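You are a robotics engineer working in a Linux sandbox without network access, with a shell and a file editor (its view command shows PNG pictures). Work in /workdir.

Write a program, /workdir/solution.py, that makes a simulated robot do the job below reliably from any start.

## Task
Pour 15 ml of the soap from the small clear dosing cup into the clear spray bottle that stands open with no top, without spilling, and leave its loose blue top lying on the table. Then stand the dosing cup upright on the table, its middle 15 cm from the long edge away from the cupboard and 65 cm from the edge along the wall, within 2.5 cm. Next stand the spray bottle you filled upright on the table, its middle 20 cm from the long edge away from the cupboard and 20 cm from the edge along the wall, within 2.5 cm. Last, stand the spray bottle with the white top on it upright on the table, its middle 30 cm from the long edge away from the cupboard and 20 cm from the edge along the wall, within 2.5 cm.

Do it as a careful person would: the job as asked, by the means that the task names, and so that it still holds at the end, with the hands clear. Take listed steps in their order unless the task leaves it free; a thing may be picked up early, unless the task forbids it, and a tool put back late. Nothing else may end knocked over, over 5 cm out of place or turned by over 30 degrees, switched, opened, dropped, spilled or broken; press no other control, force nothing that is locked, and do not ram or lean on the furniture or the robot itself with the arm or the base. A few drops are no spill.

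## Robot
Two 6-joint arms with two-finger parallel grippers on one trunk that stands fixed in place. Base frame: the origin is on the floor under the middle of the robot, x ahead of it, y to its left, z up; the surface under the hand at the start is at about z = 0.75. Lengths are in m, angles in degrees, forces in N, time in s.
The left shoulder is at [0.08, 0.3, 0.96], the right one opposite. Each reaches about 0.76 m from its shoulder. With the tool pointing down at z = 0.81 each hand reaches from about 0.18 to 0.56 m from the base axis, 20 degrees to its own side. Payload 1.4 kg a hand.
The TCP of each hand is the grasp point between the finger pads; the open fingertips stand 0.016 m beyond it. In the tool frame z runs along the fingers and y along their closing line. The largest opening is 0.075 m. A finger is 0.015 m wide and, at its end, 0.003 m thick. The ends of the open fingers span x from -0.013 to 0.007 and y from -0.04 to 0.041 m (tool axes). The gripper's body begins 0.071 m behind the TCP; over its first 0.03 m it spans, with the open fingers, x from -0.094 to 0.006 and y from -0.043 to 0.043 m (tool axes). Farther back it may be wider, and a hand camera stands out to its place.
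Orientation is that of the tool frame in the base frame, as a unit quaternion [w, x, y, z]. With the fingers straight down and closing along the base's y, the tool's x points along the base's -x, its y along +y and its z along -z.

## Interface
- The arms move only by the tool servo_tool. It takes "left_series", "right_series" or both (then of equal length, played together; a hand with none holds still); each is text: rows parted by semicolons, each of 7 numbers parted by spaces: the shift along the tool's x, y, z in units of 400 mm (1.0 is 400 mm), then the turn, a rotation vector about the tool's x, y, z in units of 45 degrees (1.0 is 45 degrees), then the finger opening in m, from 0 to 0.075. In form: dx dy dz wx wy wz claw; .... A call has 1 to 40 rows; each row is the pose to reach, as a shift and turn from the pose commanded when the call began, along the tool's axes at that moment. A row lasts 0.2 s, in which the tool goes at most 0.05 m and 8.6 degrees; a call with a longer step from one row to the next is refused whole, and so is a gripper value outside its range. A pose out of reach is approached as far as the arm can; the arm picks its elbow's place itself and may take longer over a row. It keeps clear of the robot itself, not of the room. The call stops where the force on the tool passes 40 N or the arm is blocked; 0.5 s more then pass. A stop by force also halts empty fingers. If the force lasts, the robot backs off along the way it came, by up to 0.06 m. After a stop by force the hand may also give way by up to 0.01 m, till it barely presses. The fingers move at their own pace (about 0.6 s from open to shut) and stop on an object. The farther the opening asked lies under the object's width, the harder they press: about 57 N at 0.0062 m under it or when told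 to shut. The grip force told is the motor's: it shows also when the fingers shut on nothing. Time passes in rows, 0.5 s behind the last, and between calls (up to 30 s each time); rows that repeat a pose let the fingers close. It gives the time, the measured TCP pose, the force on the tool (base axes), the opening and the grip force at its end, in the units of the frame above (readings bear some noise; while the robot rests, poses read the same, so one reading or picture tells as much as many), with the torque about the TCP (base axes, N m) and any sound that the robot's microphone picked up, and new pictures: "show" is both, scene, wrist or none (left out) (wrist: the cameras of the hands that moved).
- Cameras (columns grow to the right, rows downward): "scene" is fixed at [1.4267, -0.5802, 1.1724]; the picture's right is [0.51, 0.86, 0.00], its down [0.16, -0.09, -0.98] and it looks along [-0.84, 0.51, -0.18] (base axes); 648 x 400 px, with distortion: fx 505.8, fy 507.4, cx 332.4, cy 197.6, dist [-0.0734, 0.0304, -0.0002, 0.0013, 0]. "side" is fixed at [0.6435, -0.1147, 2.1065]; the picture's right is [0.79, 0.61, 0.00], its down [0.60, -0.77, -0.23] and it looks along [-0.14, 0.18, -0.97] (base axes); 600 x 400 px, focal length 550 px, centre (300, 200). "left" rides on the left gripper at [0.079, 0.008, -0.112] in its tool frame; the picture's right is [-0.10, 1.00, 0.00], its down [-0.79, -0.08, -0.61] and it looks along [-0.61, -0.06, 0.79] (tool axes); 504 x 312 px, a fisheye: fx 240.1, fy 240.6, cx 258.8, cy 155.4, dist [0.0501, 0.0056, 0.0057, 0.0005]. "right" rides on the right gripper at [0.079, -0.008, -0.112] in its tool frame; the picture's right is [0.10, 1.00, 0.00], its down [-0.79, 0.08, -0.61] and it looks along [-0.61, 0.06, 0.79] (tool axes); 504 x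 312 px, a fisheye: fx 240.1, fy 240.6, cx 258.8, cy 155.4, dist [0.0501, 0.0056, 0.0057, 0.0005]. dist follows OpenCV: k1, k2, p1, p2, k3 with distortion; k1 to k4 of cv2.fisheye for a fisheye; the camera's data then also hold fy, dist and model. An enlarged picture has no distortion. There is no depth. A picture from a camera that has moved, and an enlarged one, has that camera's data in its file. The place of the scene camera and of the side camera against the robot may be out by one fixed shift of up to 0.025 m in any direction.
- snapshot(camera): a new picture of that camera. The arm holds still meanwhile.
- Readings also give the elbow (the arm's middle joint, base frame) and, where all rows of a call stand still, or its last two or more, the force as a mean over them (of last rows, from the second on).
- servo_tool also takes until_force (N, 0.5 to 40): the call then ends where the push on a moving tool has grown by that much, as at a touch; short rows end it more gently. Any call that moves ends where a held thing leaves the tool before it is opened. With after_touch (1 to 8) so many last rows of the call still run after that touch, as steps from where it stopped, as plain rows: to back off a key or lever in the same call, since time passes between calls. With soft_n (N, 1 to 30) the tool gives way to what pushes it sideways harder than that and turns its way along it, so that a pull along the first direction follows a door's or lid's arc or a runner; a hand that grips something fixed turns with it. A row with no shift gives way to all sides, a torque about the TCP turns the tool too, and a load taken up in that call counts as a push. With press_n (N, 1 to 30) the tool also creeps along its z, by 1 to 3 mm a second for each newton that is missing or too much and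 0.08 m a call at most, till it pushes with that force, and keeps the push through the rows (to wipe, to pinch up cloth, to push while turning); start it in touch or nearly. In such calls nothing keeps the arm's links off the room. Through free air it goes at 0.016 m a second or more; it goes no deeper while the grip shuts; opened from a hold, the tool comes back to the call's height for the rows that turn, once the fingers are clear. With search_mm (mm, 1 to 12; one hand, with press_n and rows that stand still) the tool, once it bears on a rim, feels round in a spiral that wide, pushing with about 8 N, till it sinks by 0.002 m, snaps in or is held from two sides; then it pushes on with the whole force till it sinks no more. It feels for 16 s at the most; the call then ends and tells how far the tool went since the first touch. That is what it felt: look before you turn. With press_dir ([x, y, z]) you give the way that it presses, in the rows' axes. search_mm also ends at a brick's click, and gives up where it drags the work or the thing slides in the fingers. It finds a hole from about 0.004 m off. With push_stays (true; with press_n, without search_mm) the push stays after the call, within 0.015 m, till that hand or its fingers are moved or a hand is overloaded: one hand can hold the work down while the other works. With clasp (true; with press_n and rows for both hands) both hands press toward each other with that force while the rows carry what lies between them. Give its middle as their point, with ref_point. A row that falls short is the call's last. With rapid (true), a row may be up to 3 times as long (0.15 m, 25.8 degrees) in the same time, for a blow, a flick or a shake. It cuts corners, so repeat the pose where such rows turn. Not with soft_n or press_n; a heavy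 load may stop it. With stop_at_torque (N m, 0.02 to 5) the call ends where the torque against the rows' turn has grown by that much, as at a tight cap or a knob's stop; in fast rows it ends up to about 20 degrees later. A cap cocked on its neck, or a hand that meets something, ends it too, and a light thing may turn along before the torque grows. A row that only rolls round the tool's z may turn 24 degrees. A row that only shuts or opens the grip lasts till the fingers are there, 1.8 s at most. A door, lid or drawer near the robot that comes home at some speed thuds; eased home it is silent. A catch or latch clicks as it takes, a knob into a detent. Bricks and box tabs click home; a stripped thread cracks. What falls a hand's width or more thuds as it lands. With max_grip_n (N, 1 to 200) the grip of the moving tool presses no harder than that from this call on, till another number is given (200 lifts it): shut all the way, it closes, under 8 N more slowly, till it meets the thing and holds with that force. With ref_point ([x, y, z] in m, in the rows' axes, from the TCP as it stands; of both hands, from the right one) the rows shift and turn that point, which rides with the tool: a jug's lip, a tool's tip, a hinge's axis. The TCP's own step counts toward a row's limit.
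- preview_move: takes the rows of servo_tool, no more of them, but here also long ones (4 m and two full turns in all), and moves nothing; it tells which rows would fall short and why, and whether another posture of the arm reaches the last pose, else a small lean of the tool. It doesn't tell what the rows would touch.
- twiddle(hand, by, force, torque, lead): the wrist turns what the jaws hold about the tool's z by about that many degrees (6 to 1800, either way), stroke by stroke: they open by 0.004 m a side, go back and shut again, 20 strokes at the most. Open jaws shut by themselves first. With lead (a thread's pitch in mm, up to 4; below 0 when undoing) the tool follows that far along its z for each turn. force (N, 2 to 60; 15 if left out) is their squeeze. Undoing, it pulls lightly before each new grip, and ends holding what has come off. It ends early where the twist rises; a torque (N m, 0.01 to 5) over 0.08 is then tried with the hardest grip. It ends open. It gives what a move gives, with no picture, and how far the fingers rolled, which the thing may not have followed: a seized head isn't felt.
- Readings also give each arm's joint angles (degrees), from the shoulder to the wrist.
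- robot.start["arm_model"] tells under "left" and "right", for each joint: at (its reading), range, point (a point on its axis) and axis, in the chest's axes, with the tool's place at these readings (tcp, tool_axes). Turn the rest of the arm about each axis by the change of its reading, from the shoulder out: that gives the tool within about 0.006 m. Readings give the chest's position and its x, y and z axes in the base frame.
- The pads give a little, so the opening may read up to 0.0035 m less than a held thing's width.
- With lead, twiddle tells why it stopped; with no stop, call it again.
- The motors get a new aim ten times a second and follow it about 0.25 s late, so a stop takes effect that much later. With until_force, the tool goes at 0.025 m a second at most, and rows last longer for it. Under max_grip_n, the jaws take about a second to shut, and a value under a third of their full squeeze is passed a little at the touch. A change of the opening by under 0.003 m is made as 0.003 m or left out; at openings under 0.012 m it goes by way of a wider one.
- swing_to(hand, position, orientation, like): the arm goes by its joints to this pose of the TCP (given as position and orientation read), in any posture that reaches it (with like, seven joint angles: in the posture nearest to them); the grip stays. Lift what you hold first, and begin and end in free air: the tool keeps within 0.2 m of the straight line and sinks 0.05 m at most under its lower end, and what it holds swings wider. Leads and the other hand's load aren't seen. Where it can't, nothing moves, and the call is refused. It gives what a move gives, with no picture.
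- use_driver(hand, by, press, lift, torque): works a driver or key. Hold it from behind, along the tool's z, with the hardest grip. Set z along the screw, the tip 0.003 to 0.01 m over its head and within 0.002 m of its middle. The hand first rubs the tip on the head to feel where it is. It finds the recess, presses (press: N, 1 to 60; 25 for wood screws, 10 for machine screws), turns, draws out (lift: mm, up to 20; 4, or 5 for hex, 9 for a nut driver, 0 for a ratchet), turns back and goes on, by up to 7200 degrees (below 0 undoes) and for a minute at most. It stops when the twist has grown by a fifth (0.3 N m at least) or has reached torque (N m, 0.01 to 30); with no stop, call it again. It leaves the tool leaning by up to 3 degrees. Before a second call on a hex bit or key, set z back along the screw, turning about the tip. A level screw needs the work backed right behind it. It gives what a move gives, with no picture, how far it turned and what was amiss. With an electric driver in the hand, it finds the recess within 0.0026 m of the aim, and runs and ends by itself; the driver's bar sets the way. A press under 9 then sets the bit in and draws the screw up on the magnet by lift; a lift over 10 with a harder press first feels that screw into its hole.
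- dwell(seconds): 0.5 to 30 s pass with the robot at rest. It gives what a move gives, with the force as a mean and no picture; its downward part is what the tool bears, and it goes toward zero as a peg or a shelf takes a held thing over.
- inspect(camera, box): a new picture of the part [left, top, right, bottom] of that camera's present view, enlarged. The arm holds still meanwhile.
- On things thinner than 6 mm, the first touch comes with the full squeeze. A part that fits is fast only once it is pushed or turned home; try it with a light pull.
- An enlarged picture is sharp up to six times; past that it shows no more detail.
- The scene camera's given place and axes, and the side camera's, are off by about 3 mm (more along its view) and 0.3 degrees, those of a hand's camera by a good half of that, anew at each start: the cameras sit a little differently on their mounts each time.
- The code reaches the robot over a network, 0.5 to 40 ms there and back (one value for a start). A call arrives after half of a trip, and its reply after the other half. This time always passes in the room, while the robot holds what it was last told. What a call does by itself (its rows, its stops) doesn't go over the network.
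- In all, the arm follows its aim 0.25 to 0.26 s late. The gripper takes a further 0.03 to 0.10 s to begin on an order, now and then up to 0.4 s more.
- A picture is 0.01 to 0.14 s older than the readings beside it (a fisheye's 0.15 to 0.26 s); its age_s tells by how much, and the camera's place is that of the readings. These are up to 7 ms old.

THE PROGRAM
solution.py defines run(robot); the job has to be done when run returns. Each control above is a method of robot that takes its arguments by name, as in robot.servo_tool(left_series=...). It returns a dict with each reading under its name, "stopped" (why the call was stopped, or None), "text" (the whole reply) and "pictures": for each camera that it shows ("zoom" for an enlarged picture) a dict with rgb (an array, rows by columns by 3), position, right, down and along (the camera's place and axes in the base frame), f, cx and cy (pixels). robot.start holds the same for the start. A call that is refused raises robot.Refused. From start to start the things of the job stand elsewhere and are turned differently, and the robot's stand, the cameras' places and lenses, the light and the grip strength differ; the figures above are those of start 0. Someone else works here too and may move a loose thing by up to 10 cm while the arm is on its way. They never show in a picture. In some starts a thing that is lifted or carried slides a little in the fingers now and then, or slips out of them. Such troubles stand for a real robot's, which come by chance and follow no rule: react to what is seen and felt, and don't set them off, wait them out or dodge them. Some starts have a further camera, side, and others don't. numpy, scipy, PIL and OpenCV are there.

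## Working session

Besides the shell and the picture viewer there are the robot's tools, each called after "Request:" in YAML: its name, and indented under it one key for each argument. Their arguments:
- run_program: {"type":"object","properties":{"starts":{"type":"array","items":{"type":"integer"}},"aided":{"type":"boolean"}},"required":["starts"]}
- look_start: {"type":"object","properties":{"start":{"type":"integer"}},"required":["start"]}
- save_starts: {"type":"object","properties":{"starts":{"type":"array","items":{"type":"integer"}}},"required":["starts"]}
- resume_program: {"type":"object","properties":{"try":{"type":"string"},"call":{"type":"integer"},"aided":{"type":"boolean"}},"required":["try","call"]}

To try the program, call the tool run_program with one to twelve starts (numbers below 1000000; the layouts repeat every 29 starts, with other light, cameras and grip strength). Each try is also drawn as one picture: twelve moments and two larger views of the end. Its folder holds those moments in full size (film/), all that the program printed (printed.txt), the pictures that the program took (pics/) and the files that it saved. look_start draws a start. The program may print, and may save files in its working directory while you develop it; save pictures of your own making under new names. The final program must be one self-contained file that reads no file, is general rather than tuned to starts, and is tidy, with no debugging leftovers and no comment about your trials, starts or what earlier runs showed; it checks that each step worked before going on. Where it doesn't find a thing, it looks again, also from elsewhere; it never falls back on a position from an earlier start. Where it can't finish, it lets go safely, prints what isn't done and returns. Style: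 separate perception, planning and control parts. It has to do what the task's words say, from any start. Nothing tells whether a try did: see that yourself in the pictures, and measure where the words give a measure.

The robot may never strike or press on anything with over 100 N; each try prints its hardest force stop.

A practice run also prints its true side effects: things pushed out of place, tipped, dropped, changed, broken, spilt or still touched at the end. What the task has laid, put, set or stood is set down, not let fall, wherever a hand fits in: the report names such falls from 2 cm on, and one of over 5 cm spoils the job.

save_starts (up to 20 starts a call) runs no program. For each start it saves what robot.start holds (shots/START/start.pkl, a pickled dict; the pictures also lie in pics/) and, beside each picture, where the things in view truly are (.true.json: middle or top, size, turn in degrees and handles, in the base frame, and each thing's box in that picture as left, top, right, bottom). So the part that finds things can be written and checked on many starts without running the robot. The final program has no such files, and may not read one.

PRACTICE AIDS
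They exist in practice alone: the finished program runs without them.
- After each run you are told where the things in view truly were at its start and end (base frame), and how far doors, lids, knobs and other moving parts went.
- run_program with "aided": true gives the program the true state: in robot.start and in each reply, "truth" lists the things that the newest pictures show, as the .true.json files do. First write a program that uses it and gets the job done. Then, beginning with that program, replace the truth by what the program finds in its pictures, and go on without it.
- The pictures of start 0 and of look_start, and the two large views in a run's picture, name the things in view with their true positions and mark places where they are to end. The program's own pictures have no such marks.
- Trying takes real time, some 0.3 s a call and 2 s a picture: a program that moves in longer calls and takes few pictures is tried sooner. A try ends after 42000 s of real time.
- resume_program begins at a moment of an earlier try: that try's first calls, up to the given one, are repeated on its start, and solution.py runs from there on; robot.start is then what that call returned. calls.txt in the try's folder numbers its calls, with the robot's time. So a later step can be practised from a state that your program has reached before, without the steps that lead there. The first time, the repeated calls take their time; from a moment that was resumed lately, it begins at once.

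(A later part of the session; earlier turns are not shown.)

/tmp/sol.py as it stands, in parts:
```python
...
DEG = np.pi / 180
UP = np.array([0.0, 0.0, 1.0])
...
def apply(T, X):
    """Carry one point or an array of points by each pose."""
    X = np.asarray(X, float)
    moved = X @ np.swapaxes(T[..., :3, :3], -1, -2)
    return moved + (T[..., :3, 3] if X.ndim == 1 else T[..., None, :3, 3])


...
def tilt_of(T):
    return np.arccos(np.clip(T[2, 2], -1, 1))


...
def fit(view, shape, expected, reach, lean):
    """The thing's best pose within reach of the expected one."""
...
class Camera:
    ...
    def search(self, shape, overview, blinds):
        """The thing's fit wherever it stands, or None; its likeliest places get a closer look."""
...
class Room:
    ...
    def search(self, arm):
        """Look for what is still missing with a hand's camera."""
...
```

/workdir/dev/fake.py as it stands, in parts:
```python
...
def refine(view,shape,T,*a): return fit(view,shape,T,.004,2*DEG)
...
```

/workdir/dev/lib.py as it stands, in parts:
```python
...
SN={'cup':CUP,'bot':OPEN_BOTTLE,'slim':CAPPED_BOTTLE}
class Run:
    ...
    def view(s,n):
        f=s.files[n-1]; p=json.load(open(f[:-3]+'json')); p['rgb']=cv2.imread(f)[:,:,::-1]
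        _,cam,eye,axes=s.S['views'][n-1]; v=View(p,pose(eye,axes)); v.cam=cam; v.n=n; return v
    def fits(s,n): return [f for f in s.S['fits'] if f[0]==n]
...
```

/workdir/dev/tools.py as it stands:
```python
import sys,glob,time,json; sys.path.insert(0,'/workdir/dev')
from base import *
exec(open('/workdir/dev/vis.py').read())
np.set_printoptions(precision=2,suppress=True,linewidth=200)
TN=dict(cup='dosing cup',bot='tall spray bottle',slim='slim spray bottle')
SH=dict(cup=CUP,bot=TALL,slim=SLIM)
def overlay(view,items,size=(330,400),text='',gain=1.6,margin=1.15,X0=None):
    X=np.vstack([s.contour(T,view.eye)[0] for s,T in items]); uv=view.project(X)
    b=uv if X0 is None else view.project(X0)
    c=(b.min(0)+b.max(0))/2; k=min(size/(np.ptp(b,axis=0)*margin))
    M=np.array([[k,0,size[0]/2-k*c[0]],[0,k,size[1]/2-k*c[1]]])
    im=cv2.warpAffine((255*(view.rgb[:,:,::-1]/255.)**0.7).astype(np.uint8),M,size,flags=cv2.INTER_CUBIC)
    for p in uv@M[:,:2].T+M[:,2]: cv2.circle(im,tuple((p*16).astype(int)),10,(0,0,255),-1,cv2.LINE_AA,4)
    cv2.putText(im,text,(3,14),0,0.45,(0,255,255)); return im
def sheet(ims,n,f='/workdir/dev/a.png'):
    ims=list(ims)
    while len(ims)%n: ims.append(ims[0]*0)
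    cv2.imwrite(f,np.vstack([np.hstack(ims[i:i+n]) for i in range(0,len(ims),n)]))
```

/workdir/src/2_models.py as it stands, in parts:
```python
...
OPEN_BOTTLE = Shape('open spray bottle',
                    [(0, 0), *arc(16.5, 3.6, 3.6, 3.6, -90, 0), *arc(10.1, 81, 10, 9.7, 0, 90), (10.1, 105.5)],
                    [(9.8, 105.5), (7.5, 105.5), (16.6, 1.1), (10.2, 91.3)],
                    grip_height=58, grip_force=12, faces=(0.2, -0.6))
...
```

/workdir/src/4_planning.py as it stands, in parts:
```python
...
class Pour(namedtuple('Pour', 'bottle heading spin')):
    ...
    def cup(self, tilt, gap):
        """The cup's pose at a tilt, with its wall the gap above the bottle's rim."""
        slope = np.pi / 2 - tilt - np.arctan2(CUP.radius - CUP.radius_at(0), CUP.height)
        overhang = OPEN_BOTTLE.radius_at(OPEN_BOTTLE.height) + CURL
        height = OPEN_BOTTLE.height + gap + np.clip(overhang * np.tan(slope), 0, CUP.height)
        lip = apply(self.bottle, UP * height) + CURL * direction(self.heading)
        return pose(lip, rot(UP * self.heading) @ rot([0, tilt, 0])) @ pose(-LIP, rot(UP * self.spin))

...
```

View /workdir/dev/a.png

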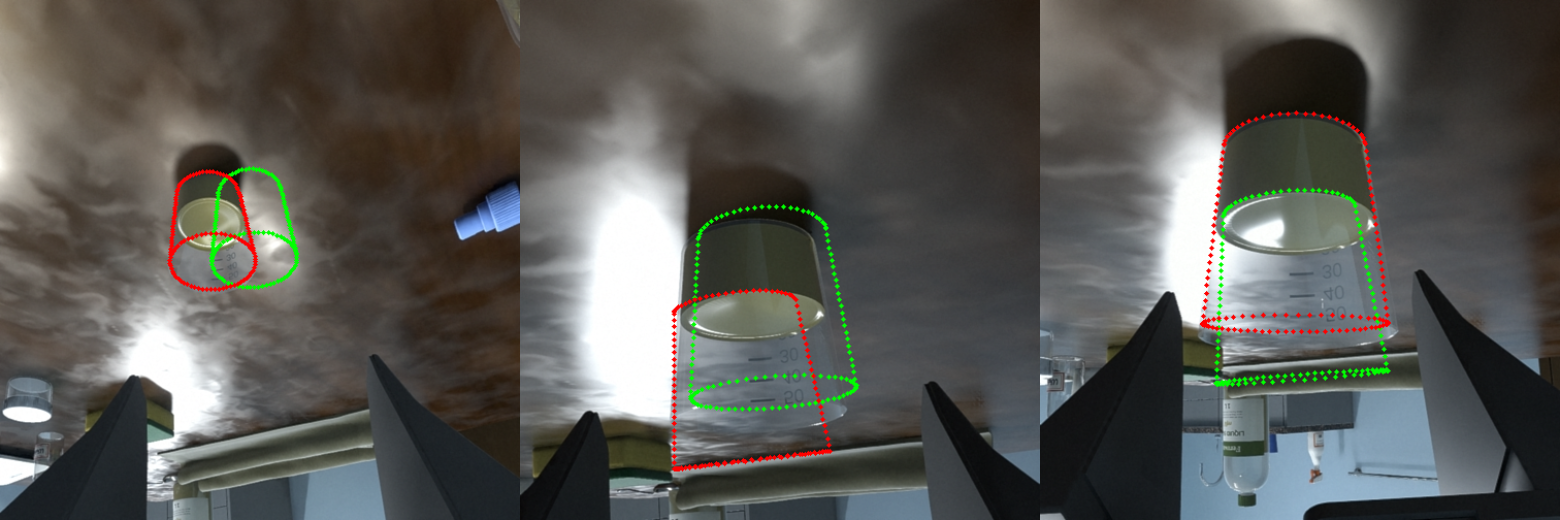

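```bash
cd /workdir; for s in 328 333; do a=$(grep -n " POUR" runs/029_start$s/trace.txt | head -1 | cut -d: -f1); b=$(grep -n " PUT" runs/029_start$s/trace.txt | head -1 | cut -d: -f1); echo == $s; sed -n "$((a-7)),$((b))p" runs/029_start$s/trace.txt | grep -v "soap" | cut -c8-175 | sed 's/ F \[.*//; s/  */ /g'; done
```

```text
== 328
 #47 scene slim 0.86 vis 1.00 [ 0.1 -0.1 0.1] [-0. -0. 0.] tilt 0.0
update bot [570.6 -46.9] vs truth [-8.4 18.1 0. ] tilt 0.0/0 slim [541.7 138.9] vs truth [-8.3 18.9 0. ] tilt 0.0/0 clutter 133
 #50 left bot 0.80 vis 1.00 [-0.4 1.9 1. ] [1.9 1.3 0. ] tilt 2.3
 learn True [-1.7 0.8 0.1] shift [-5. 20. -0.] twist [ 0.3 2.5 -4.1]
 #51 scene bot 0.59 vis 0.61 [1.4 0.4 0.8] [-0. -0. 0.] tilt 0.0
 #52 side bot 0.94 vis 1.00 [-4.1 0.5 10.1] [ 0. -0.1 0. ] tilt 0.1
 #53 left bot 0.82 vis 1.00 [-1.8 2.6 1.1] [1.6 0.9 0. ] tilt 1.8
 POUR spin -35 heading 111
 plan pour 0.01
 plan carry the dosing cup 0.07
 move right 14 to [584. -86. 914.] miss [1.1 0.4 5.3] q [ 13. 49. 55. 42. 46. -48.]
 #56 HELD cup 0.82 vis 0.66 [0.5 0.2 0. ] [ 0.1 -0. 0. ] tilt 0.6
 move right 15 to [586. -92. 904.] miss [-3.7 -1.6 -3.9] q [ 24. 49. 55. 47. 85. -60.]
 #57 HELD cup 0.88 vis 0.65 [-1.4 -1.7 0.8] [0.5 0.1 0.1] tilt 39.2
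 #58 scene bot 0.87 vis 1.00 [ 2. -0.8 1.3] [-0. -0. 0.] tilt 0.0
 #59 scene cup 0.72 vis 0.73 [1.6 7.1 5.4] [ 2.5 -0. 0.7] tilt 37.7
 #60 left cup 0.30 vis 0.36 [ 13.8 -20.8 -3.5] [-0.1 -0.2 0.1] tilt 40.1
 #61 right bot 0.90 vis 0.66 [ 1.5 -11.9 0.6] [ 1.4 -0.5 0. ] tilt 1.5
 learn True [-1.1 8.2 3.1] shift [-1. 13. -7.] twist [-3.3 3. -1.4] vs truth [-9.9 18.2 -1. ] tilt 38.9/38 hold [-2.3 -0.3 28.5] 40.6
 WATCH lip [-6.5 3.1 45.7] tilt 38.9 ml 0.00 true [-7.1 1.7 46.4] 38
 move right 3 to [586. -90. 894.] miss [-0.1 -0.4 1.1] q [ 27. 49. 57. 44. 97. -63.]
 #62 HELD cup 0.94 vis 0.63 [-0.8 -1.1 0.6] [0.5 0.1 0.1] tilt 49.6
 #63 scene bot 0.88 vis 1.00 [ 2. -0.8 1.3] [-0. -0. 0.] tilt 0.0
 #64 scene cup 0.81 vis 0.80 [-2.3 1.1 -2.7] [ 1.9 0.9 -0.1] tilt 47.5
 #65 right bot 0.97 vis 0.51 [-1. -2.7 6.4] [ 0. -0.5 0. ] tilt 0.5
 learn True [ 1.1 0.2 -1.4] shift [ 1. 13. -8.] twist [-3.6 2.9 -1.6] vs truth [-10.2 17.1 -2. ] tilt 49.2/49 hold [-1.8 -0.3 28. ] 41.0
 WATCH lip [-14.3 -0.3 31.4] tilt 49.2 ml 0.00 true [-14. -2.4 33.2] 49
 move right 5 to [579. -71. 888.] miss [-0.9 -0.4 -2.1] q [ 31. 51. 57. 43. 103. -61.]
 move right 1 to [579. -71. 888.] miss [-0.2 0.5 -0.1] q [ 31. 51. 57. 43. 103. -62.]
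 #66 HELD cup 0.87 vis 0.65 [-1.2 -1.2 0.7] [0.3 0.1 0.1] tilt 54.7
 #67 scene bot 0.87 vis 0.95 [ 2.4 -0.9 1.6] [-0. -0. 0.] tilt 0.0
 #68 scene cup 0.80 vis 0.82 [ 1.7 1.3 -0.1] [ 0.3 -0.8 1.2] tilt 54.2
 #69 right bot 0.96 vis 0.54 [-1.6 -0.4 1.7] [-0.1 -0.4 0. ] tilt 0.4
 learn True [ 2.3 0.7 -0.1] shift [ 2. 12. -8.] twist [-3.9 2.4 -2.7] vs truth [-9.4 17.5 -0.3] tilt 54.3/55 hold [-1.5 -0.3 27.7] 41.0
 WATCH lip [ 6.6 -1.3 23.1] tilt 54.3 ml 0.00 true [ 6.8 -2.4 23.2] 55
 move right 7 to [579. -71. 888.] miss [ 0.7 0.5 -2.7] q [ 32. 52. 57. 43. 107. -61.]
 WATCH lip [ 6.2 -0.8 19.2] tilt 57.4 ml 0.00 true [ 4.6 -2.6 21.3] 58
 WATCH lip [ 6.2 -0.8 19.2] tilt 57.4 ml 0.00 true [ 4.6 -2.6 21.3] 58
 #72 HELD cup 0.84 vis 0.63 [-0.9 -1. 0.5] [0.3 0.1 0.1] tilt 57.9
 #73 scene bot 0.87 vis 0.93 [ 2.4 -0.9 1.6] [-0. -0. 0.] tilt 0.0
 #74 scene cup 0.82 vis 0.83 [ 1.1 -0.6 1.6] [-0.1 -0.6 0.9] tilt 57.8
 #75 right bot 0.98 vis 0.51 [-1.3 1.1 -0.9] [ 0.3 -0.2 0. ] tilt 0.3
 learn True [ 1.2 -0.4 1. ] shift [ 3. 12. -8.] twist [-3.8 2.5 -3.2] vs truth [-9.5 18.3 -1.2] tilt 57.7/58 hold [-1.3 -0.3 27.8] 41.0
 WATCH lip [ 5.2 -1.4 20.2] tilt 57.7 ml 0.00 true [ 4.5 -2.3 21.2] 58
 move right 5 to [579. -70. 889.] miss [-0.4 -0.2 -1. ] q [ 32. 52. 57. 43. 109. -61.]
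 WATCH lip [ 6. 0.5 20. ] tilt 60.0 ml 0.00 true [ 5.8 -1.1 20.8] 60
 WATCH lip [ 6. 0.5 20. ] tilt 60.0 ml 0.00 true [ 5.8 -1.1 20.8] 60
 #78 HELD cup 0.84 vis 0.64 [-1. -1.1 0.6] [0.3 0.1 0. ] tilt 60.5
 #79 scene bot 0.88 vis 0.95 [ 2.3 -0.9 1.6] [-0. -0. 0.] tilt 0.0
 #80 scene cup 0.82 vis 0.86 [-0.3 0.4 -0.1] [-0. -0.5 0.7] tilt 60.2
 #81 right bot 0.99 vis 0.50 [-1.1 -0. 0.1] [ 0.2 -0.3 0. ] tilt 0.4
 learn True [0.9 0. 0.3] shift [ 4. 12. -7.] twist [-3.7 2.4 -3.6] vs truth [-9.1 17.6 -0.6] tilt 60.2/60 hold [-1.1 -0.3 27.8] 41.0
 WATCH lip [ 5.6 -0. 20.4] tilt 60.2 ml 0.00 true [ 5.8 -0.9 20.8] 60
 move right 6 to [579. -69. 889.] miss [-0.3 -0.7 -1. ] q [ 33. 53. 57. 43. 112. -61.]
 WATCH lip [ 5.5 0.7 19.1] tilt 62.8 ml 0.00 true [ 5.3 -1. 20.2] 63
 WATCH lip [ 5.5 0.7 19.1] tilt 62.8 ml 0.00 true [ 5.3 -1. 20.2] 63
 #84 HELD cup 0.82 vis 0.64 [-1. -1. 0.5] [0.1 0. 0. ] tilt 63.4
 move right 6 to [579. -68. 890.] miss [-0.4 0.1 -1.5] q [ 34. 54. 55. 44. 115. -62.]
 WATCH lip [ 6.2 0.4 17.7] tilt 65.8 ml 0.00 true [ 5.7 -1.4 18.6] 66
 WATCH lip [ 6.2 0.4 17.7] tilt 65.8 ml 0.00 true [ 5.7 -1.4 18.6] 66
 #87 HELD cup 0.82 vis 0.64 [-0.8 -1. 0.5] [0.1 0. 0. ] tilt 66.4
 move right 6 to [578. -68. 890.] miss [ 0.7 -0.1 -0.9] q [ 35. 54. 55. 43. 118. -62.]
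 WATCH lip [ 5.7 -0.8 17.5] tilt 68.3 ml 1.21 true [ 5.6 -2.9 19.2] 68
 WATCH lip [ 5.7 -0.8 17.5] tilt 68.3 ml 0.00 true [ 5.6 -2.9 19.2] 69
 #90 HELD cup 0.84 vis 0.63 [-0.8 -0.9 0.5] [0.1 0. 0. ] tilt 68.9
 move right 7 to [578. -67. 891.] miss [ 0.1 0. -0.9] q [ 36. 55. 54. 44. 121. -63.]
 WATCH lip [ 6. -0. 16.6] tilt 71.2 ml 4.46 true [ 6.2 -2.2 17.6] 71
 WATCH lip [ 6. -0. 16.6] tilt 71.2 ml 0.00 true [ 6.2 -2.2 17.6] 71
 #93 HELD cup 0.86 vis 0.64 [-1. -1. 0.7] [0.2 0.1 0. ] tilt 71.8
 move right 6 to [578. -66. 891.] miss [ 1.5 0.8 -1.6] q [ 36. 56. 54. 43. 123. -64.]
 WATCH lip [ 6.2 -1.6 15.1] tilt 74.0 ml 6.10 true [ 6.5 -4.8 16.1] 74
 WATCH lip [ 6.2 -1.6 15.1] tilt 74.0 ml 0.00 true [ 6.5 -4.8 16.1] 74
 #96 HELD cup 0.89 vis 0.64 [-1.1 -0.9 0.8] [0.3 0.1 0.1] tilt 74.5
 move right 6 to [577. -65. 892.] miss [ 0.2 -0.5 0.3] q [ 37. 57. 54. 44. 126. -64.]
 WATCH lip [ 5.5 -0.1 16.3] tilt 76.7 ml 10.90 true [ 6. -4. 17.7] 77
 WATCH lip [ 5.5 -0.1 16.3] tilt 76.7 ml 0.00 true [ 6. -4. 17.7] 77
 #99 HELD cup 0.86 vis 0.63 [-1. -0.9 0.7] [0.2 0.1 0. ] tilt 77.3
 move right 6 to [577. -64. 892.] miss [ 1.5 1.7 -0.1] q [ 38. 58. 53. 43. 129. -65.]
 WATCH lip [ 7.1 -2.1 15. ] tilt 79.5 ml 12.30 true [ 7.2 -6.9 15.3] 80
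 WATCH lip [ 7.1 -2.1 15. ] tilt 79.5 ml 0.00 true [ 7.5 -6. 15.3] 80
 #102 HELD cup 0.89 vis 0.63 [-0.9 -0.9 0.7] [0.2 0.1 0. ] tilt 80.1
 move right 9 to [580. -67. 892.] miss [-1.1 -0.2 -4.7] q [ 34. 54. 54. 45. 114. -61.]
 move right 25 to [577. -65. 913.] miss [0.6 0.5 1.3] q [ 15. 48. 59. 39. 49. -44.]
PUT
== 333
 #45 scene slim 0.85 vis 1.00 [ 0.5 -0.2 0.4] [-0.1 0. 0. ] tilt 0.1
update bot [565.9 -65.4] vs truth [ -7.1 -13.4 0. ] tilt 0.0/0 slim [543.4 106.7] vs truth [ -6.6 -13.3 0. ] tilt 0.0/0 clutter 171
 #48 left bot 0.70 vis 1.00 [ 0.4 -0.5 -0.1] [0.5 0.7 0. ] tilt 0.9
 learn True [ 0.1 -0.1 -0.4] shift [ -5. -15. -1.] twist [-0.3 -0. 1.8]
 #49 scene bot 0.88 vis 1.00 [ 3.7 -0.7 3.2] [-0.1 0. 0. ] tilt 0.1
 #50 side bot 0.97 vis 1.00 [-0.8 0.7 5.6] [-0.1 -0.1 0. ] tilt 0.1
 #51 left bot 0.73 vis 1.00 [ 1.5 -1.8 -0.7] [0.8 0.9 0. ] tilt 1.3
 POUR spin -45 heading 110
 plan pour 0.02
 plan carry the dosing cup 0.06
 move right 16 to [ 580. -105. 913.] miss [-2. 0.9 -0.8] q [ 16. 41. 72. 25. 53. -39.]
 #54 HELD cup 0.78 vis 0.65 [1.7 0.9 0.1] [-0.1 -0.1 0. ] tilt 0.9
 move right 15 to [ 583. -111. 903.] miss [-1.3 0.5 -0.8] q [ 27. 44. 66. 35. 91. -57.]
 #55 HELD cup 0.83 vis 0.69 [-0.9 -1. 0.4] [-0. 0.1 -0.1] tilt 40.2
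 #56 scene bot 0.86 vis 1.00 [ 2.8 -0.7 1.8] [-0.1 0. 0. ] tilt 0.1
 #57 scene cup 0.73 vis 0.78 [-4. 7.4 -0.7] [ 1.9 1. -0.2] tilt 37.6
 #58 right bot 0.87 vis 0.81 [ 6.4 -14.9 3. ] [-0.5 -2.4 0. ] tilt 2.5
 learn True [-4.8 8.7 -1.4] shift [ 5. -22. -5.] twist [-2.7 3.2 7.6] vs truth [ -9.3 -12.6 -0.9] tilt 37.2/37 hold [-1.4 -2.4 28.1] 40.7
 WATCH lip [-4.1 3. 44.8] tilt 37.2 ml 0.00 true [-5.6 1.2 45.4] 37
 move right 4 to [ 583. -109. 894.] miss [-1.1 -0.9 -1.7] q [ 30. 45. 68. 32. 103. -62.]
 #59 HELD cup 0.85 vis 0.69 [-0.8 -0.8 0.4] [ 0. 0. -0.] tilt 50.5
 #60 scene bot 0.85 vis 1.00 [ 2.7 -0.7 1.7] [-0.1 0. 0. ] tilt 0.1
 #61 scene cup 0.82 vis 0.76 [4.9 0.4 2.8] [ 0.5 -0.7 1. ] tilt 49.7
 #62 right bot 0.96 vis 0.59 [-0.1 -2.2 3.5] [ 0.4 -0.6 0. ] tilt 0.8
 learn True [ 0.7 0.9 -0.7] shift [ 6. -22. -6.] twist [-3.1 2.8 6.7] vs truth [ -9.4 -13. -2.3] tilt 49.8/50 hold [-0.8 -2.4 27.8] 40.9
 WATCH lip [-13.9 1.4 28.9] tilt 49.8 ml 0.00 true [-15.1 -0.6 30.9] 50
 move right 5 to [576. -90. 889.] miss [-0.7 -0.3 -1.9] q [ 34. 48. 65. 33. 109. -61.]
 move right 1 to [576. -90. 889.] miss [ 0.3 -0.7 -1.3] q [ 34. 48. 66. 32. 109. -61.]
 #63 HELD cup 0.78 vis 0.69 [-1. -0.9 0.6] [ 0. 0. -0.] tilt 55.4
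 #64 scene bot 0.86 vis 0.96 [ 2.8 -0.7 1.8] [-0.1 -0. 0. ] tilt 0.1
 #65 scene cup 0.86 vis 0.69 [ 4.3 -0.2 1.2] [ 0.2 -0.3 0.5] tilt 54.7
 #66 left cup 0.60 vis 0.45 [-13.1 15.2 4.1] [-1.7 0.9 -1.9] tilt 56.0
 #67 right bot 0.98 vis 0.61 [-2.1 -0.6 3.7] [ 0.3 -0.3 0. ] tilt 0.4
 learn True [ 1.5 -0.5 -0.7] shift [ 7. -23. -6.] twist [-3.2 2.7 6.3] vs truth [ -9.1 -13.6 -0.9] tilt 55.0/55 hold [-0.5 -2.4 27.3] 40.5
 WATCH lip [ 4.5 -0.9 21.2] tilt 55.0 ml 0.00 true [ 4. -2.9 21.8] 55
 move right 6 to [576. -89. 889.] miss [ 0.1 -0.6 -2.8] q [ 35. 48. 67. 32. 112. -62.]
 WATCH lip [ 5.4 0.2 19.1] tilt 57.5 ml 0.00 true [ 5. -2.4 21.3] 58
 WATCH lip [ 5.4 0.2 19.1] tilt 57.5 ml 0.00 true [ 5. -2.4 21.3] 58
 #70 HELD cup 0.77 vis 0.69 [-1.1 -1. 0.6] [ 0. 0. -0.] tilt 58.0
 #71 scene bot 0.85 vis 0.95 [ 2.9 -0.7 1.9] [-0.1 -0. 0. ] tilt 0.1
 #72 scene cup 0.81 vis 0.80 [ 6.5 -0.9 4. ] [1.1 0.3 0.1] tilt 56.3
 #73 left cup 0.43 vis 0.39 [-5.2 3.5 1.8] [-1.4 0. -0.8] tilt 58.9
 #74 right bot 0.99 vis 0.60 [-1.3 -0.7 0.8] [-0.2 -0.2 0. ] tilt 0.3
 learn True [0.8 0. 0.1] shift [ 8. -23. -6.] twist [-3.2 2.5 6.2] vs truth [ -8.9 -13.9 -2.2] tilt 57.4/58 hold [-0.3 -2.4 27.2] 40.6
 WATCH lip [ 5.2 -0.4 19.5] tilt 57.4 ml 0.00 true [ 5. -2.3 21.4] 58
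 move right 7 to [576. -89. 889.] miss [ 0.3 -1.1 -1.3] q [ 35. 49. 65. 33. 115. -63.]
 WATCH lip [ 4.8 0.3 19.6] tilt 60.4 ml 0.00 true [ 4.5 -2.3 21.6] 61
 WATCH lip [ 4.8 0.3 19.6] tilt 60.4 ml 0.00 true [ 4.5 -2.3 21.6] 61
 #77 HELD cup 0.78 vis 0.69 [-0.9 -0.8 0.5] [0.1 0. 0. ] tilt 60.9
 #78 scene bot 0.85 vis 0.97 [ 2.8 -0.7 1.9] [-0.1 0. 0. ] tilt 0.1
 #79 scene cup 0.84 vis 0.79 [3. 0.1 2.3] [-0.3 -0.9 1.3] tilt 61.0
 #80 left cup 0.54 vis 0.49 [ 5.6 -7.1 -8.2] [-5.4 -0.5 -2.3] tilt 65.7
 #81 right bot 0.97 vis 0.58 [-0.4 -0.8 1. ] [-0.2 -0.3 0. ] tilt 0.4
 learn True [ 0.3 0.5 -0. ] shift [ 8. -23. -6.] twist [-3.2 2.3 5.9] vs truth [ -9.4 -13.6 -2.1] tilt 60.4/61 hold [-0. -2.4 27.1] 40.6
 WATCH lip [ 5.1 0.2 19.8] tilt 60.4 ml 0.00 true [ 4.5 -2.1 21.6] 61
 move right 6 to [576. -88. 890.] miss [0.7 1. 1.2] q [ 36. 50. 64. 33. 118. -63.]
 WATCH lip [ 6.8 -1.1 21.3] tilt 62.9 ml 0.00 true [ 6. -3.2 23.2] 64
 WATCH lip [ 6.8 -1.1 21.3] tilt 62.9 ml 0.00 true [ 6. -3.2 23.2] 64
 #84 HELD cup 0.80 vis 0.69 [-0.9 -0.8 0.6] [0.1 0. 0. ] tilt 63.3
 move right 7 to [576. -87. 890.] miss [1. 0.5 1.1] q [ 37. 50. 64. 33. 120. -64.]
 WATCH lip [ 6.3 -1. 20.4] tilt 65.6 ml 0.11 true [ 5.1 -4. 21.7] 66
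 WATCH lip [ 6.3 -1. 20.4] tilt 65.6 ml 0.00 true [ 5.1 -4. 21.7] 66
 #87 HELD cup 0.81 vis 0.69 [-0.8 -0.7 0.5] [ 0. -0. 0.] tilt 66.1
 move right 7 to [575. -86. 891.] miss [-1.1 0.3 -1.3] q [ 38. 52. 64. 33. 123. -65.]
 WATCH lip [ 6.7 1. 17. ] tilt 68.7 ml 2.47 true [ 6. -2.5 18.9] 69
 WATCH lip [ 6.7 1. 17. ] tilt 68.7 ml 0.00 true [ 6. -2.5 18.9] 69
 #90 HELD cup 0.81 vis 0.69 [-1. -0.8 0.7] [0. 0. 0.] tilt 69.2
 move right 6 to [575. -86. 891.] miss [-0.6 0.6 -0.4] q [ 38. 52. 63. 33. 126. -66.]
 WATCH lip [ 6.8 0.3 17. ] tilt 71.7 ml 4.46 true [ 6.1 -2.9 19.3] 72
 WATCH lip [ 6.8 0.3 17. ] tilt 71.7 ml 0.00 true [ 6.1 -2.9 19.3] 72
 #93 HELD cup 0.81 vis 0.69 [-1. -0.8 0.7] [ 0. -0. 0.] tilt 72.2
 move right 6 to [575. -85. 892.] miss [-0.8 -0.7 -1.4] q [ 39. 53. 62. 33. 129. -67.]
 WATCH lip [ 5.6 1. 15.1] tilt 74.6 ml 6.92 true [ 5.3 -2.9 17.8] 75
 WATCH lip [ 5.6 1. 15.1] tilt 74.6 ml 0.00 true [ 5.3 -2.9 17.8] 75
 #96 HELD cup 0.84 vis 0.69 [-1.1 -0.8 0.8] [ 0. -0. 0.] tilt 75.1
 move right 6 to [574. -84. 892.] miss [0. 0.8 1.3] q [ 40. 54. 62. 33. 131. -68.]
 WATCH lip [ 6.8 -0.4 17.2] tilt 77.1 ml 11.36 true [ 7. -4.9 19.6] 78
 WATCH lip [ 6.8 -0.4 17.2] tilt 77.1 ml 0.00 true [ 7. -4.9 19.6] 78
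 #99 HELD cup 0.84 vis 0.69 [-1.1 -0.7 0.8] [0. 0. 0.] tilt 77.6
 move right 7 to [574. -83. 893.] miss [0.4 0.7 1.1] q [ 40. 55. 61. 32. 134. -69.]
 WATCH lip [ 6.6 -0.7 16. ] tilt 80.1 ml 13.00 true [ 6.5 -6.1 18. ] 81
 WATCH lip [ 6.6 -0.7 16. ] tilt 80.1 ml 0.00 true [ 6.5 -6.1 18. ] 81
 #102 HELD cup 0.86 vis 0.69 [-1.1 -0.7 0.8] [0. 0. 0.] tilt 80.6
 move right 9 to [576. -87. 894.] miss [-0.2 -1.6 -2.1] q [ 37. 51. 63. 34. 120. -64.]
 move right 24 to [574. -84. 913.] miss [-0.1 -0.1 3.4] q [ 18. 40. 74. 23. 57. -39.]
PUT
```

```bash
cd /workdir && cat > dev/t_drift.py <<'E'
import sys,glob,re,numpy as np
np.set_printoptions(precision=1,suppress=True,linewidth=200,sign=' ',floatmode='fixed')
for d in sorted(sum([glob.glob('/workdir/runs/%s*'%a) for a in sys.argv[1:]],[])):
    W={}; on=False
    for l in open(d+'/trace.txt'):
        if ' POUR' in l: on=True; p=l.split()[3]
        if ' PUT' in l and on: break
        if not on: continue
        m=re.search(r'move (\w+).* q \[(.*?)\]',l)
        if m: side=m[1][0]; q=[float(x) for x in m[2].split()]
        if 'WATCH' in l:
            v=[float(x) for x in re.findall(r'-?\d+\.?\d*',l)]
            if v[4]>58.8 and len(v)>9: W[v[0]]=(v[7],v[7]-v[2],q[4],v[6])
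    t=np.array(list(W)); W=np.array(list(W.values()))
    print(d[-12:],side,p,'J5 %3.0f-%3.0f'%(W[0,2],W[-1,2]),'dt %.1f'%np.median(np.diff(t)),'err',W[:,1],'max %.1f'%np.abs(W[:,0]).max(),'along %.1f..%.1f'%(W[:,3].min(),W[:,3].max()))
E
python3 dev/t_drift.py 027 029; cat dev/t_bot.py
```

```text
027_start301 r -35 J5 109-127 dt 2.0 err [ 0.1 -0.1  0.2  0.6  0.9  1.8  2.0] max 2.0 along 4.3..6.1
027_start302 r -35 J5 111-128 dt 2.0 err [-0.3  0.3 -0.3 -0.3 -0.4 -0.5  0.2] max 1.2 along 4.8..6.4
027_start309 r -35 J5 111-128 dt 2.0 err [-0.4 -0.9 -0.9 -1.0 -2.0 -1.9 -2.2] max 2.2 along 6.1..8.4
027_start317 r -45 J5 111-129 dt 2.2 err [-0.5 -0.1 -0.5  0.1  0.5  0.4  0.8] max 1.6 along 4.1..6.3
027_start319 r -45 J5 111-128 dt 2.0 err [ 0.2  0.4  0.5  0.3  0.0  0.0  0.5] max 0.5 along 5.3..8.2
027_start320 l 35 J5 115-132 dt 2.3 err [ 0.5  1.0  0.8  1.4  1.7  1.1  2.3] max 2.2 along 4.1..6.6
027_start321 r -45 J5 110-127 dt 2.1 err [ 0.3 -0.6 -0.9 -0.3 -0.8 -2.2 -2.3] max 3.6 along 5.3..7.8
027_start322 r -35 J5 108-127 dt 2.0 err [-0.2 -0.3  0.0 -0.1  0.0  0.3  0.7] max 0.7 along 4.5..6.4
027_start323 r -35 J5 109-128 dt 2.0 err [ 0.9  1.0  1.2  1.7  2.0  2.8  3.1] max 3.0 along 6.1..7.4
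027_start324 l 45 J5 107-124 dt 2.2 err [-0.4 -0.9 -0.2 -0.5  0.0  0.5  0.6] max 1.9 along 6.1..6.8
027_start325 r -45 J5 114-131 dt 2.0 err [-0.3 -0.7 -0.9 -0.8 -2.2 -2.4 -2.5] max 4.7 along 4.9..7.6
027_start326 r -45 J5 111-122 dt 1.9 err [-0.4 -0.6 -0.8 -1.1 -1.1 -1.8 -1.8] max 2.2 along 5.3..6.8
029_start326 r -45 J5 110-129 dt 1.8 err [-0.3 -0.8 -1.0 -0.6 -1.1 -1.6 -1.7 -2.0] max 4.4 along 4.7..7.6
029_start327 l 35 J5 111-131 dt 1.9 err [ 0.3  0.2  1.0  0.5  1.4  1.0  1.6  1.3] max 2.0 along 4.9..6.5
029_start328 r -35 J5 109-129 dt 1.8 err [-0.9 -1.7 -1.8 -2.1 -2.2 -3.2 -3.9 -3.9] max 6.0 along 5.3..7.5
029_start329 r -45 J5 112-132 dt 2.0 err [ 0.1 -0.7  0.1 -0.9  0.1  0.3 -0.2 -0.9] max 2.1 along 4.6..6.9
029_start332 r -35 J5 110-129 dt 2.0 err [ 1.3  2.0  2.0  2.5  2.7  2.9  3.3  4.3] max 3.8 along 4.7..6.1
029_start333 r -45 J5 115-134 dt 2.0 err [-2.3 -2.1 -3.0 -3.5 -3.2 -3.9 -4.5 -5.4] max 6.1 along 4.5..7.0
029_start334 r -35 J5 110-130 dt 1.8 err [-0.4 -1.1 -1.5 -1.6 -1.6 -2.6 -2.6 -3.5] max 2.9 along 4.6..5.9
029_start335 r -35 J5 108-129 dt 2.0 err [ 0.3  0.7  1.6  1.4  1.4  2.0  2.4  2.0] max 3.2 along 5.4..6.9
029_start336 r -45 J5 108-126 dt 2.0 err [ 0.7 -1.3 -1.4 -1.7 -1.5 -2.7 -2.5 -2.2] max 4.0 along 6.4..7.6
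029_start337 r -45 J5 114-133 dt 2.0 err [ 0.2 -0.2  0.5  0.4 -0.3 -0.8  0.1  0.0] max 1.9 along 5.4..6.8
029_start339 r -35 J5 109-130 dt 2.0 err [ 0.1  0.1  0.7  0.2  1.7  1.3  2.2  2.4] max 3.4 along 6.7..8.5
029_start340 l 35 J5 108-126 dt 2.1 err [ 0.3 -0.3  0.3  0.4  0.8  1.2  1.7  1.4] max 3.2 along 5.2..6.8
from lib import *
# bottle after the pour and at the end
ims=[]
for g in sys.argv[1:]:
    r=Run(g)
    last=max(f[0] for f in r.S['fits'] if f[2]=='cup' and tilt_of(f[3])>56*DEG)
    F=[f for f in r.S['fits'] if f[2]=='bot' and f[1]!='side' and f[0]>last]
    for f in [F[i] for i in np.linspace(0,len(F)-1,8).astype(int)]:
        v=r.view(f[0]); v.eye,v.axes=f[8],f[9]
        im=crop(v,np.vstack([OPEN_BOTTLE.hull(f[6],.002),apply(f[6],UP*.13)]),(200,380))
        if v.axes[2,1]>0: im=np.ascontiguousarray(im[::-1,::-1])
        cv2.putText(im,'%s #%d %s'%(g[-3:],f[0],f[1]),(3,14),0,.45,(0,0,255)); ims.append(im)
sheet(ims,8)
```

```bash
cd /workdir && python3 - <<'E'
import glob,re
for d in sorted(glob.glob('runs/022*'))[:7]+sorted(glob.glob('runs/023*'))[:7]:
    t=0; out={}
    for l in open(d+'/trace.txt'):
        m=re.search(r'HELD +cup.*tilt ([\d.]+)',l)
        if m: t=float(m[1])
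        m=re.search(r'move (\w+)',l)
        if m: side=m[1]
        m=re.search(r'#\d+ (\w+) +bot +([\d.]+) vis ([\d.]+) \[(.*?)\]',l)
        if m and t>59 and m[1]==side: out[int(t/4)]='%.0f:%s/%s/%.0f'%(t,m[2][1:],m[3][1:],sum(float(x)**2 for x in m[4].split())**.5)
    print(d[5:],*out.values())
E
cd dev; python3 - <<'E'
from lib import *
r=Run('029_start328')
for n in (78,79,80,81):
    f=r.fits(n)[0]; v=r.view(n); v.blinds=f[10]; t=time.process_time(); F=fit(v,SN[f[2]],f[3],f[4],f[5]); t1=time.process_time()-t
    v=r.view(n); v.blinds=f[10]; t=time.process_time(); G=refine(v,SN[f[2]],f[3],.002,f[5]); print(n,f[1],f[2],round(f[4],3),'%.2f %.2f s'%(t1,time.process_time()-t),F.score,G.score,(F.pose-G.pose)[:3,3]*1e3)
E
```

```text
022_start294 60:.97/.56/7 65:.91/.54/7 70:.90/.53/12 75:.81/.52/4 79:.79/.50/3 80:.77/.48/3
022_start296 62:.95/.55/6 67:.93/.56/7 72:.84/.55/8 76:.82/.53/3 77:.79/.50/2
022_start297 60:.98/.53/6 65:.94/.58/6 69:.92/.54/8 74:.83/.55/2 78:.84/.50/3
022_start298 62:.91/.52/14 66:.92/.51/12 71:.85/.49/13
022_start300 60:.97/.54/7 64:.90/.55/7 69:.88/.51/11 73:.86/.51/12 79:.85/.48/12
022_start301 64:.97/.54/7 68:.97/.52/8 72:.91/.53/9 79:.83/.51/2
022_start302
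023_start0 64:.96/.62/6 68:.90/.62/7 73:.89/.55/12 79:.87/.51/11
023_start300 59:.98/.63/4 63:.92/.56/10 70:.81/.58/4 74:.84/.56/3 80:.78/.52/4
023_start301 64:.96/.54/15 69:.95/.47/11 73:.81/.45/0 79:.88/.40/1
023_start302 61:.95/.35/1 70:.37/.00/25
023_start309 63:.98/.52/1 67:.95/.47/8 72:.85/.47/5 77:.93/.40/3
023_start312 63:.98/.61/5 67:.97/.65/5 72:.92/.58/8 77:.83/.56/1
023_start313 59:.96/.63/3 64:.91/.61/5 68:.90/.63/5 73:.84/.58/3 78:.84/.52/3
78 right cup 0.02 0.14 0.02 s 0.8347820728720464 0.8347820728720464 [0. 0. 0.]
79 scene bot 0.006 0.10 0.06 s 0.8774407296966483 0.8774407296966483 [0. 0. 0.]
80 scene cup 0.01 0.17 0.03 s 0.8200525686619242 0.8200525686619242 [0. 0. 0.]
81 right bot 0.013 0.29 0.04 s 0.9862476129292781 0.9862476129292781 [0. 0. 0.]
```

```bash
cd /workdir/dev; python3 - <<'E'
from lib import *
np.set_printoptions(precision=1)
ims=[]
for g in ('022_start294','022_start300','023_start312'):
    r=Run(g); t=0; k=0
    for f in r.S['fits']:
        if f[2]=='cup' and f[4]==.02: t=tilt_of(f[3])/DEG; side=f[1]
        if f[2]=='bot' and t>58 and f[1]==side:
            k+=1
            if k%2: continue
            v=r.view(f[0]); v.blinds=f[10]; G=refine(v,OPEN_BOTTLE,f[3],.002,f[5]); m=UP*.1
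            print(g,'%.0f'%t,'full %.2f'%f[7],(apply(f[6],m)-apply(f[3],m))*1e3,'near %.2f'%G.score,(apply(G.pose,m)-apply(f[3],m))*1e3,np.sqrt(np.linalg.eigvalsh(G.doubt[:3,:3]))*1e3)
            if g=='022_start300': ims.append(overlay(v,[(OPEN_BOTTLE,G.pose)],(400,440),'%.0f'%t))
sheet(ims[::2][:4],4)
E
```

```text
022_start294 65 full 0.91 [ 0.9 -2.   6.2] near 0.91 [ 0.7 -2.   6.3] [0.4 2.  4.4]
022_start294 75 full 0.81 [-1.1 -1.5  3.6] near 0.80 [-0.9 -1.4  3.7] [0.4 2.1 5. ]
022_start294 80 full 0.77 [-1.4 -1.2  2.3] near 0.73 [-0.9 -0.8  1.8] [0.4 3.3 5.3]
022_start300 64 full 0.90 [-0.2 -2.3  6.4] near 0.90 [-0.2 -2.3  6.4] [0.4 1.9 4.3]
022_start300 73 full 0.86 [-1.1 -2.5 12.1] near 0.85 [-1.1 -2.5 12.1] [0.4 2.  4.2]
022_start300 79 full 0.85 [-4.5 -3.3 11.1] near 0.81 [-3.4 -2.9 11.1] [0.4 2.8 4.4]
023_start312 63 full 0.98 [-1.2 -1.6  4.1] near 0.98 [-1.2 -1.6  4.1] [0.4 0.6 3.6]
023_start312 72 full 0.92 [-0.4 -0.4  8.4] near 0.92 [-0.4 -0.4  8.4] [0.4 1.7 4.3]
023_start312 78 full 0.83 [-0.6 -0.6 -1. ] near 0.83 [-0.6 -0.6 -1. ] [0.4 0.9 4.1]
```

View /workdir/dev/a.png

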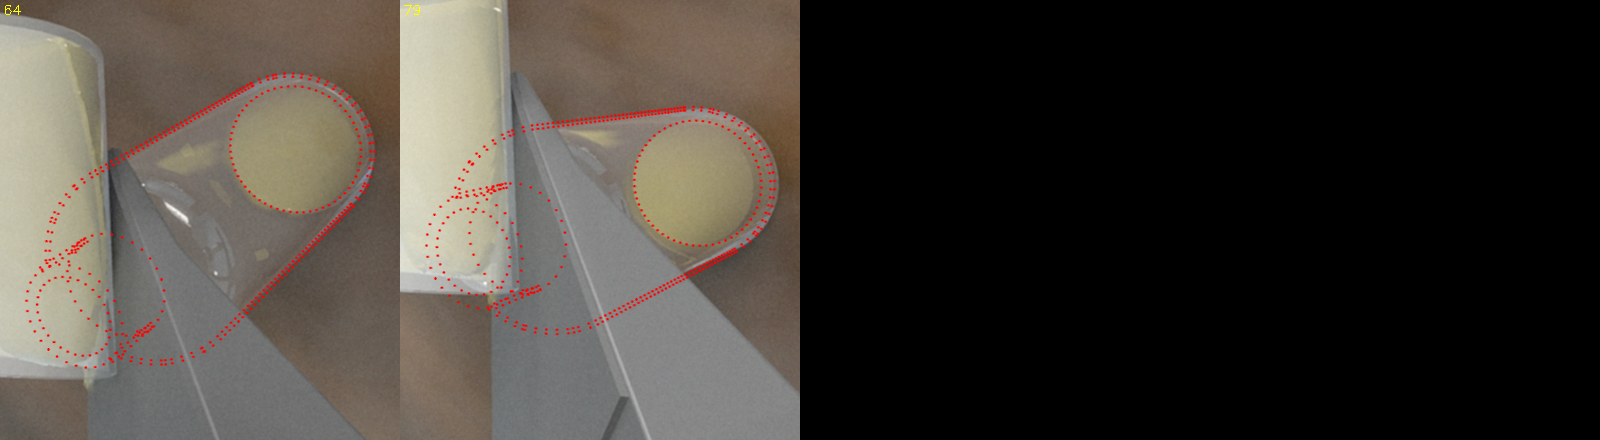

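```bash
cd /workdir; python3 dev/t_drift.py 022_start29 022_start300 022_start301 022_start30[6-9] 023_start31 023_start309 2>&1 | sed 's/  */ /g' | cut -c1-190
```

```text
Traceback (most recent call last):
 File "/workdir/dev/t_drift.py", line 15, in <module>
 print(d[-12:],side,p,'J5 %3.0f-%3.0f'%(W[0,2],W[-1,2]),'dt %.1f'%np.median(np.diff(t)),'err',W[:,1],'max %.1f'%np.abs(W[:,0]).max(),'along %.1f..%.1f'%(W[:,3].min(),W[:,3].max()))
 ^^^^
NameError: name 'side' is not defined. Did you mean: 'slice'?
```

```bash
cd /workdir; sed -i "s/W={}; on=False/W={}; on=False; p=''/; s/if ' PUT' in l and on: break/if ' PUT' in l and W: break/; s/        if not on: continue//" dev/t_drift.py; python3 dev/t_drift.py 022_start29 022_start300 022_start301 022_start30[6-9] 023_start31 023_start309 2>&1 | sed 's/  */ /g' | cut -c1-190
```

```text
022_start294 r J5 105-125 dt 5.5 err [ 0.3 0.6 0.5 0.6 0.8 0.7] max 1.9 along 4.3..6.3
022_start296 r J5 118-131 dt 5.0 err [-0.5 0.2 0.3 0.2 0.2] max 1.8 along 5.5..6.6
022_start297 r J5 113-132 dt 5.5 err [ 0.2 0.1 0.5 -0.1 0.5] max 3.6 along 4.8..6.4
022_start298 r J5 118-132 dt 5.1 err [ 0.9 5.1 0.3 1.7 1.0] max 1.4 along 3.1..6.4
022_start300 r J5 110-130 dt 5.2 err [-0.7 -0.9 -0.3 -0.1 -0.7 -0.7] max 2.4 along 3.8..6.0
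022_start301 r J5 111-126 dt 5.5 err [-0.1 -0.2 0.3 0.2 0.6] max 2.1 along 5.3..5.8
022_start306 r J5 111-129 dt 5.1 err [ 0.1 -0.1 -0.5 -0.1 0.4] max 2.1 along 4.1..6.5
022_start307 r J5 112-131 dt 5.4 err [-0.5 0.3 -0.5 -0.3 -0.4 -0.1] max 2.8 along 5.3..7.0
022_start308 r J5 109-127 dt 5.3 err [ 0.6 0.8 0.6 -0.1 0.2 0.0] max 1.9 along 4.2..6.2
022_start309 r J5 116-131 dt 5.2 err [ 2.1 0.9 1.9 -1.0 -0.9] max 4.0 along 4.1..6.6
023_start309 r -35 J5 113-127 dt 5.0 err [-0.8 -0.7 -1.5 -1.7 -1.4] max 2.3 along 4.8..6.4
023_start312 r -45 J5 112-127 dt 5.0 err [-0.3 0.0 -0.6 1.1 0.3] max 2.4 along 6.8..8.5
023_start313 r -45 J5 114-133 dt 7.8 err [-0.3 -0.6 -0.3 -0.5 -0.4 -0.1] max 2.0 along 6.0..7.9
023_start314 r -35 J5 113-127 dt 8.3 err [ 0.4 -0.4 0.0 -0.3 0.0] max 0.9 along 5.6..7.9
023_start315 l 25 J5 110-124 dt 7.2 err [ 0.3 0.5 0.4 0.1 0.3] max 1.2 along 4.0..6.3
023_start316 r -45 J5 109-127 dt 5.6 err [-0.1 -0.3 0.4 -0.4 0.4 0.4] max 2.9 along 6.6..8.4
023_start318 r -25 J5 112-131 dt 7.7 err [-0.6 -0.3 0.4 1.6 0.8 1.4] max 1.7 along 6.9..9.4
```

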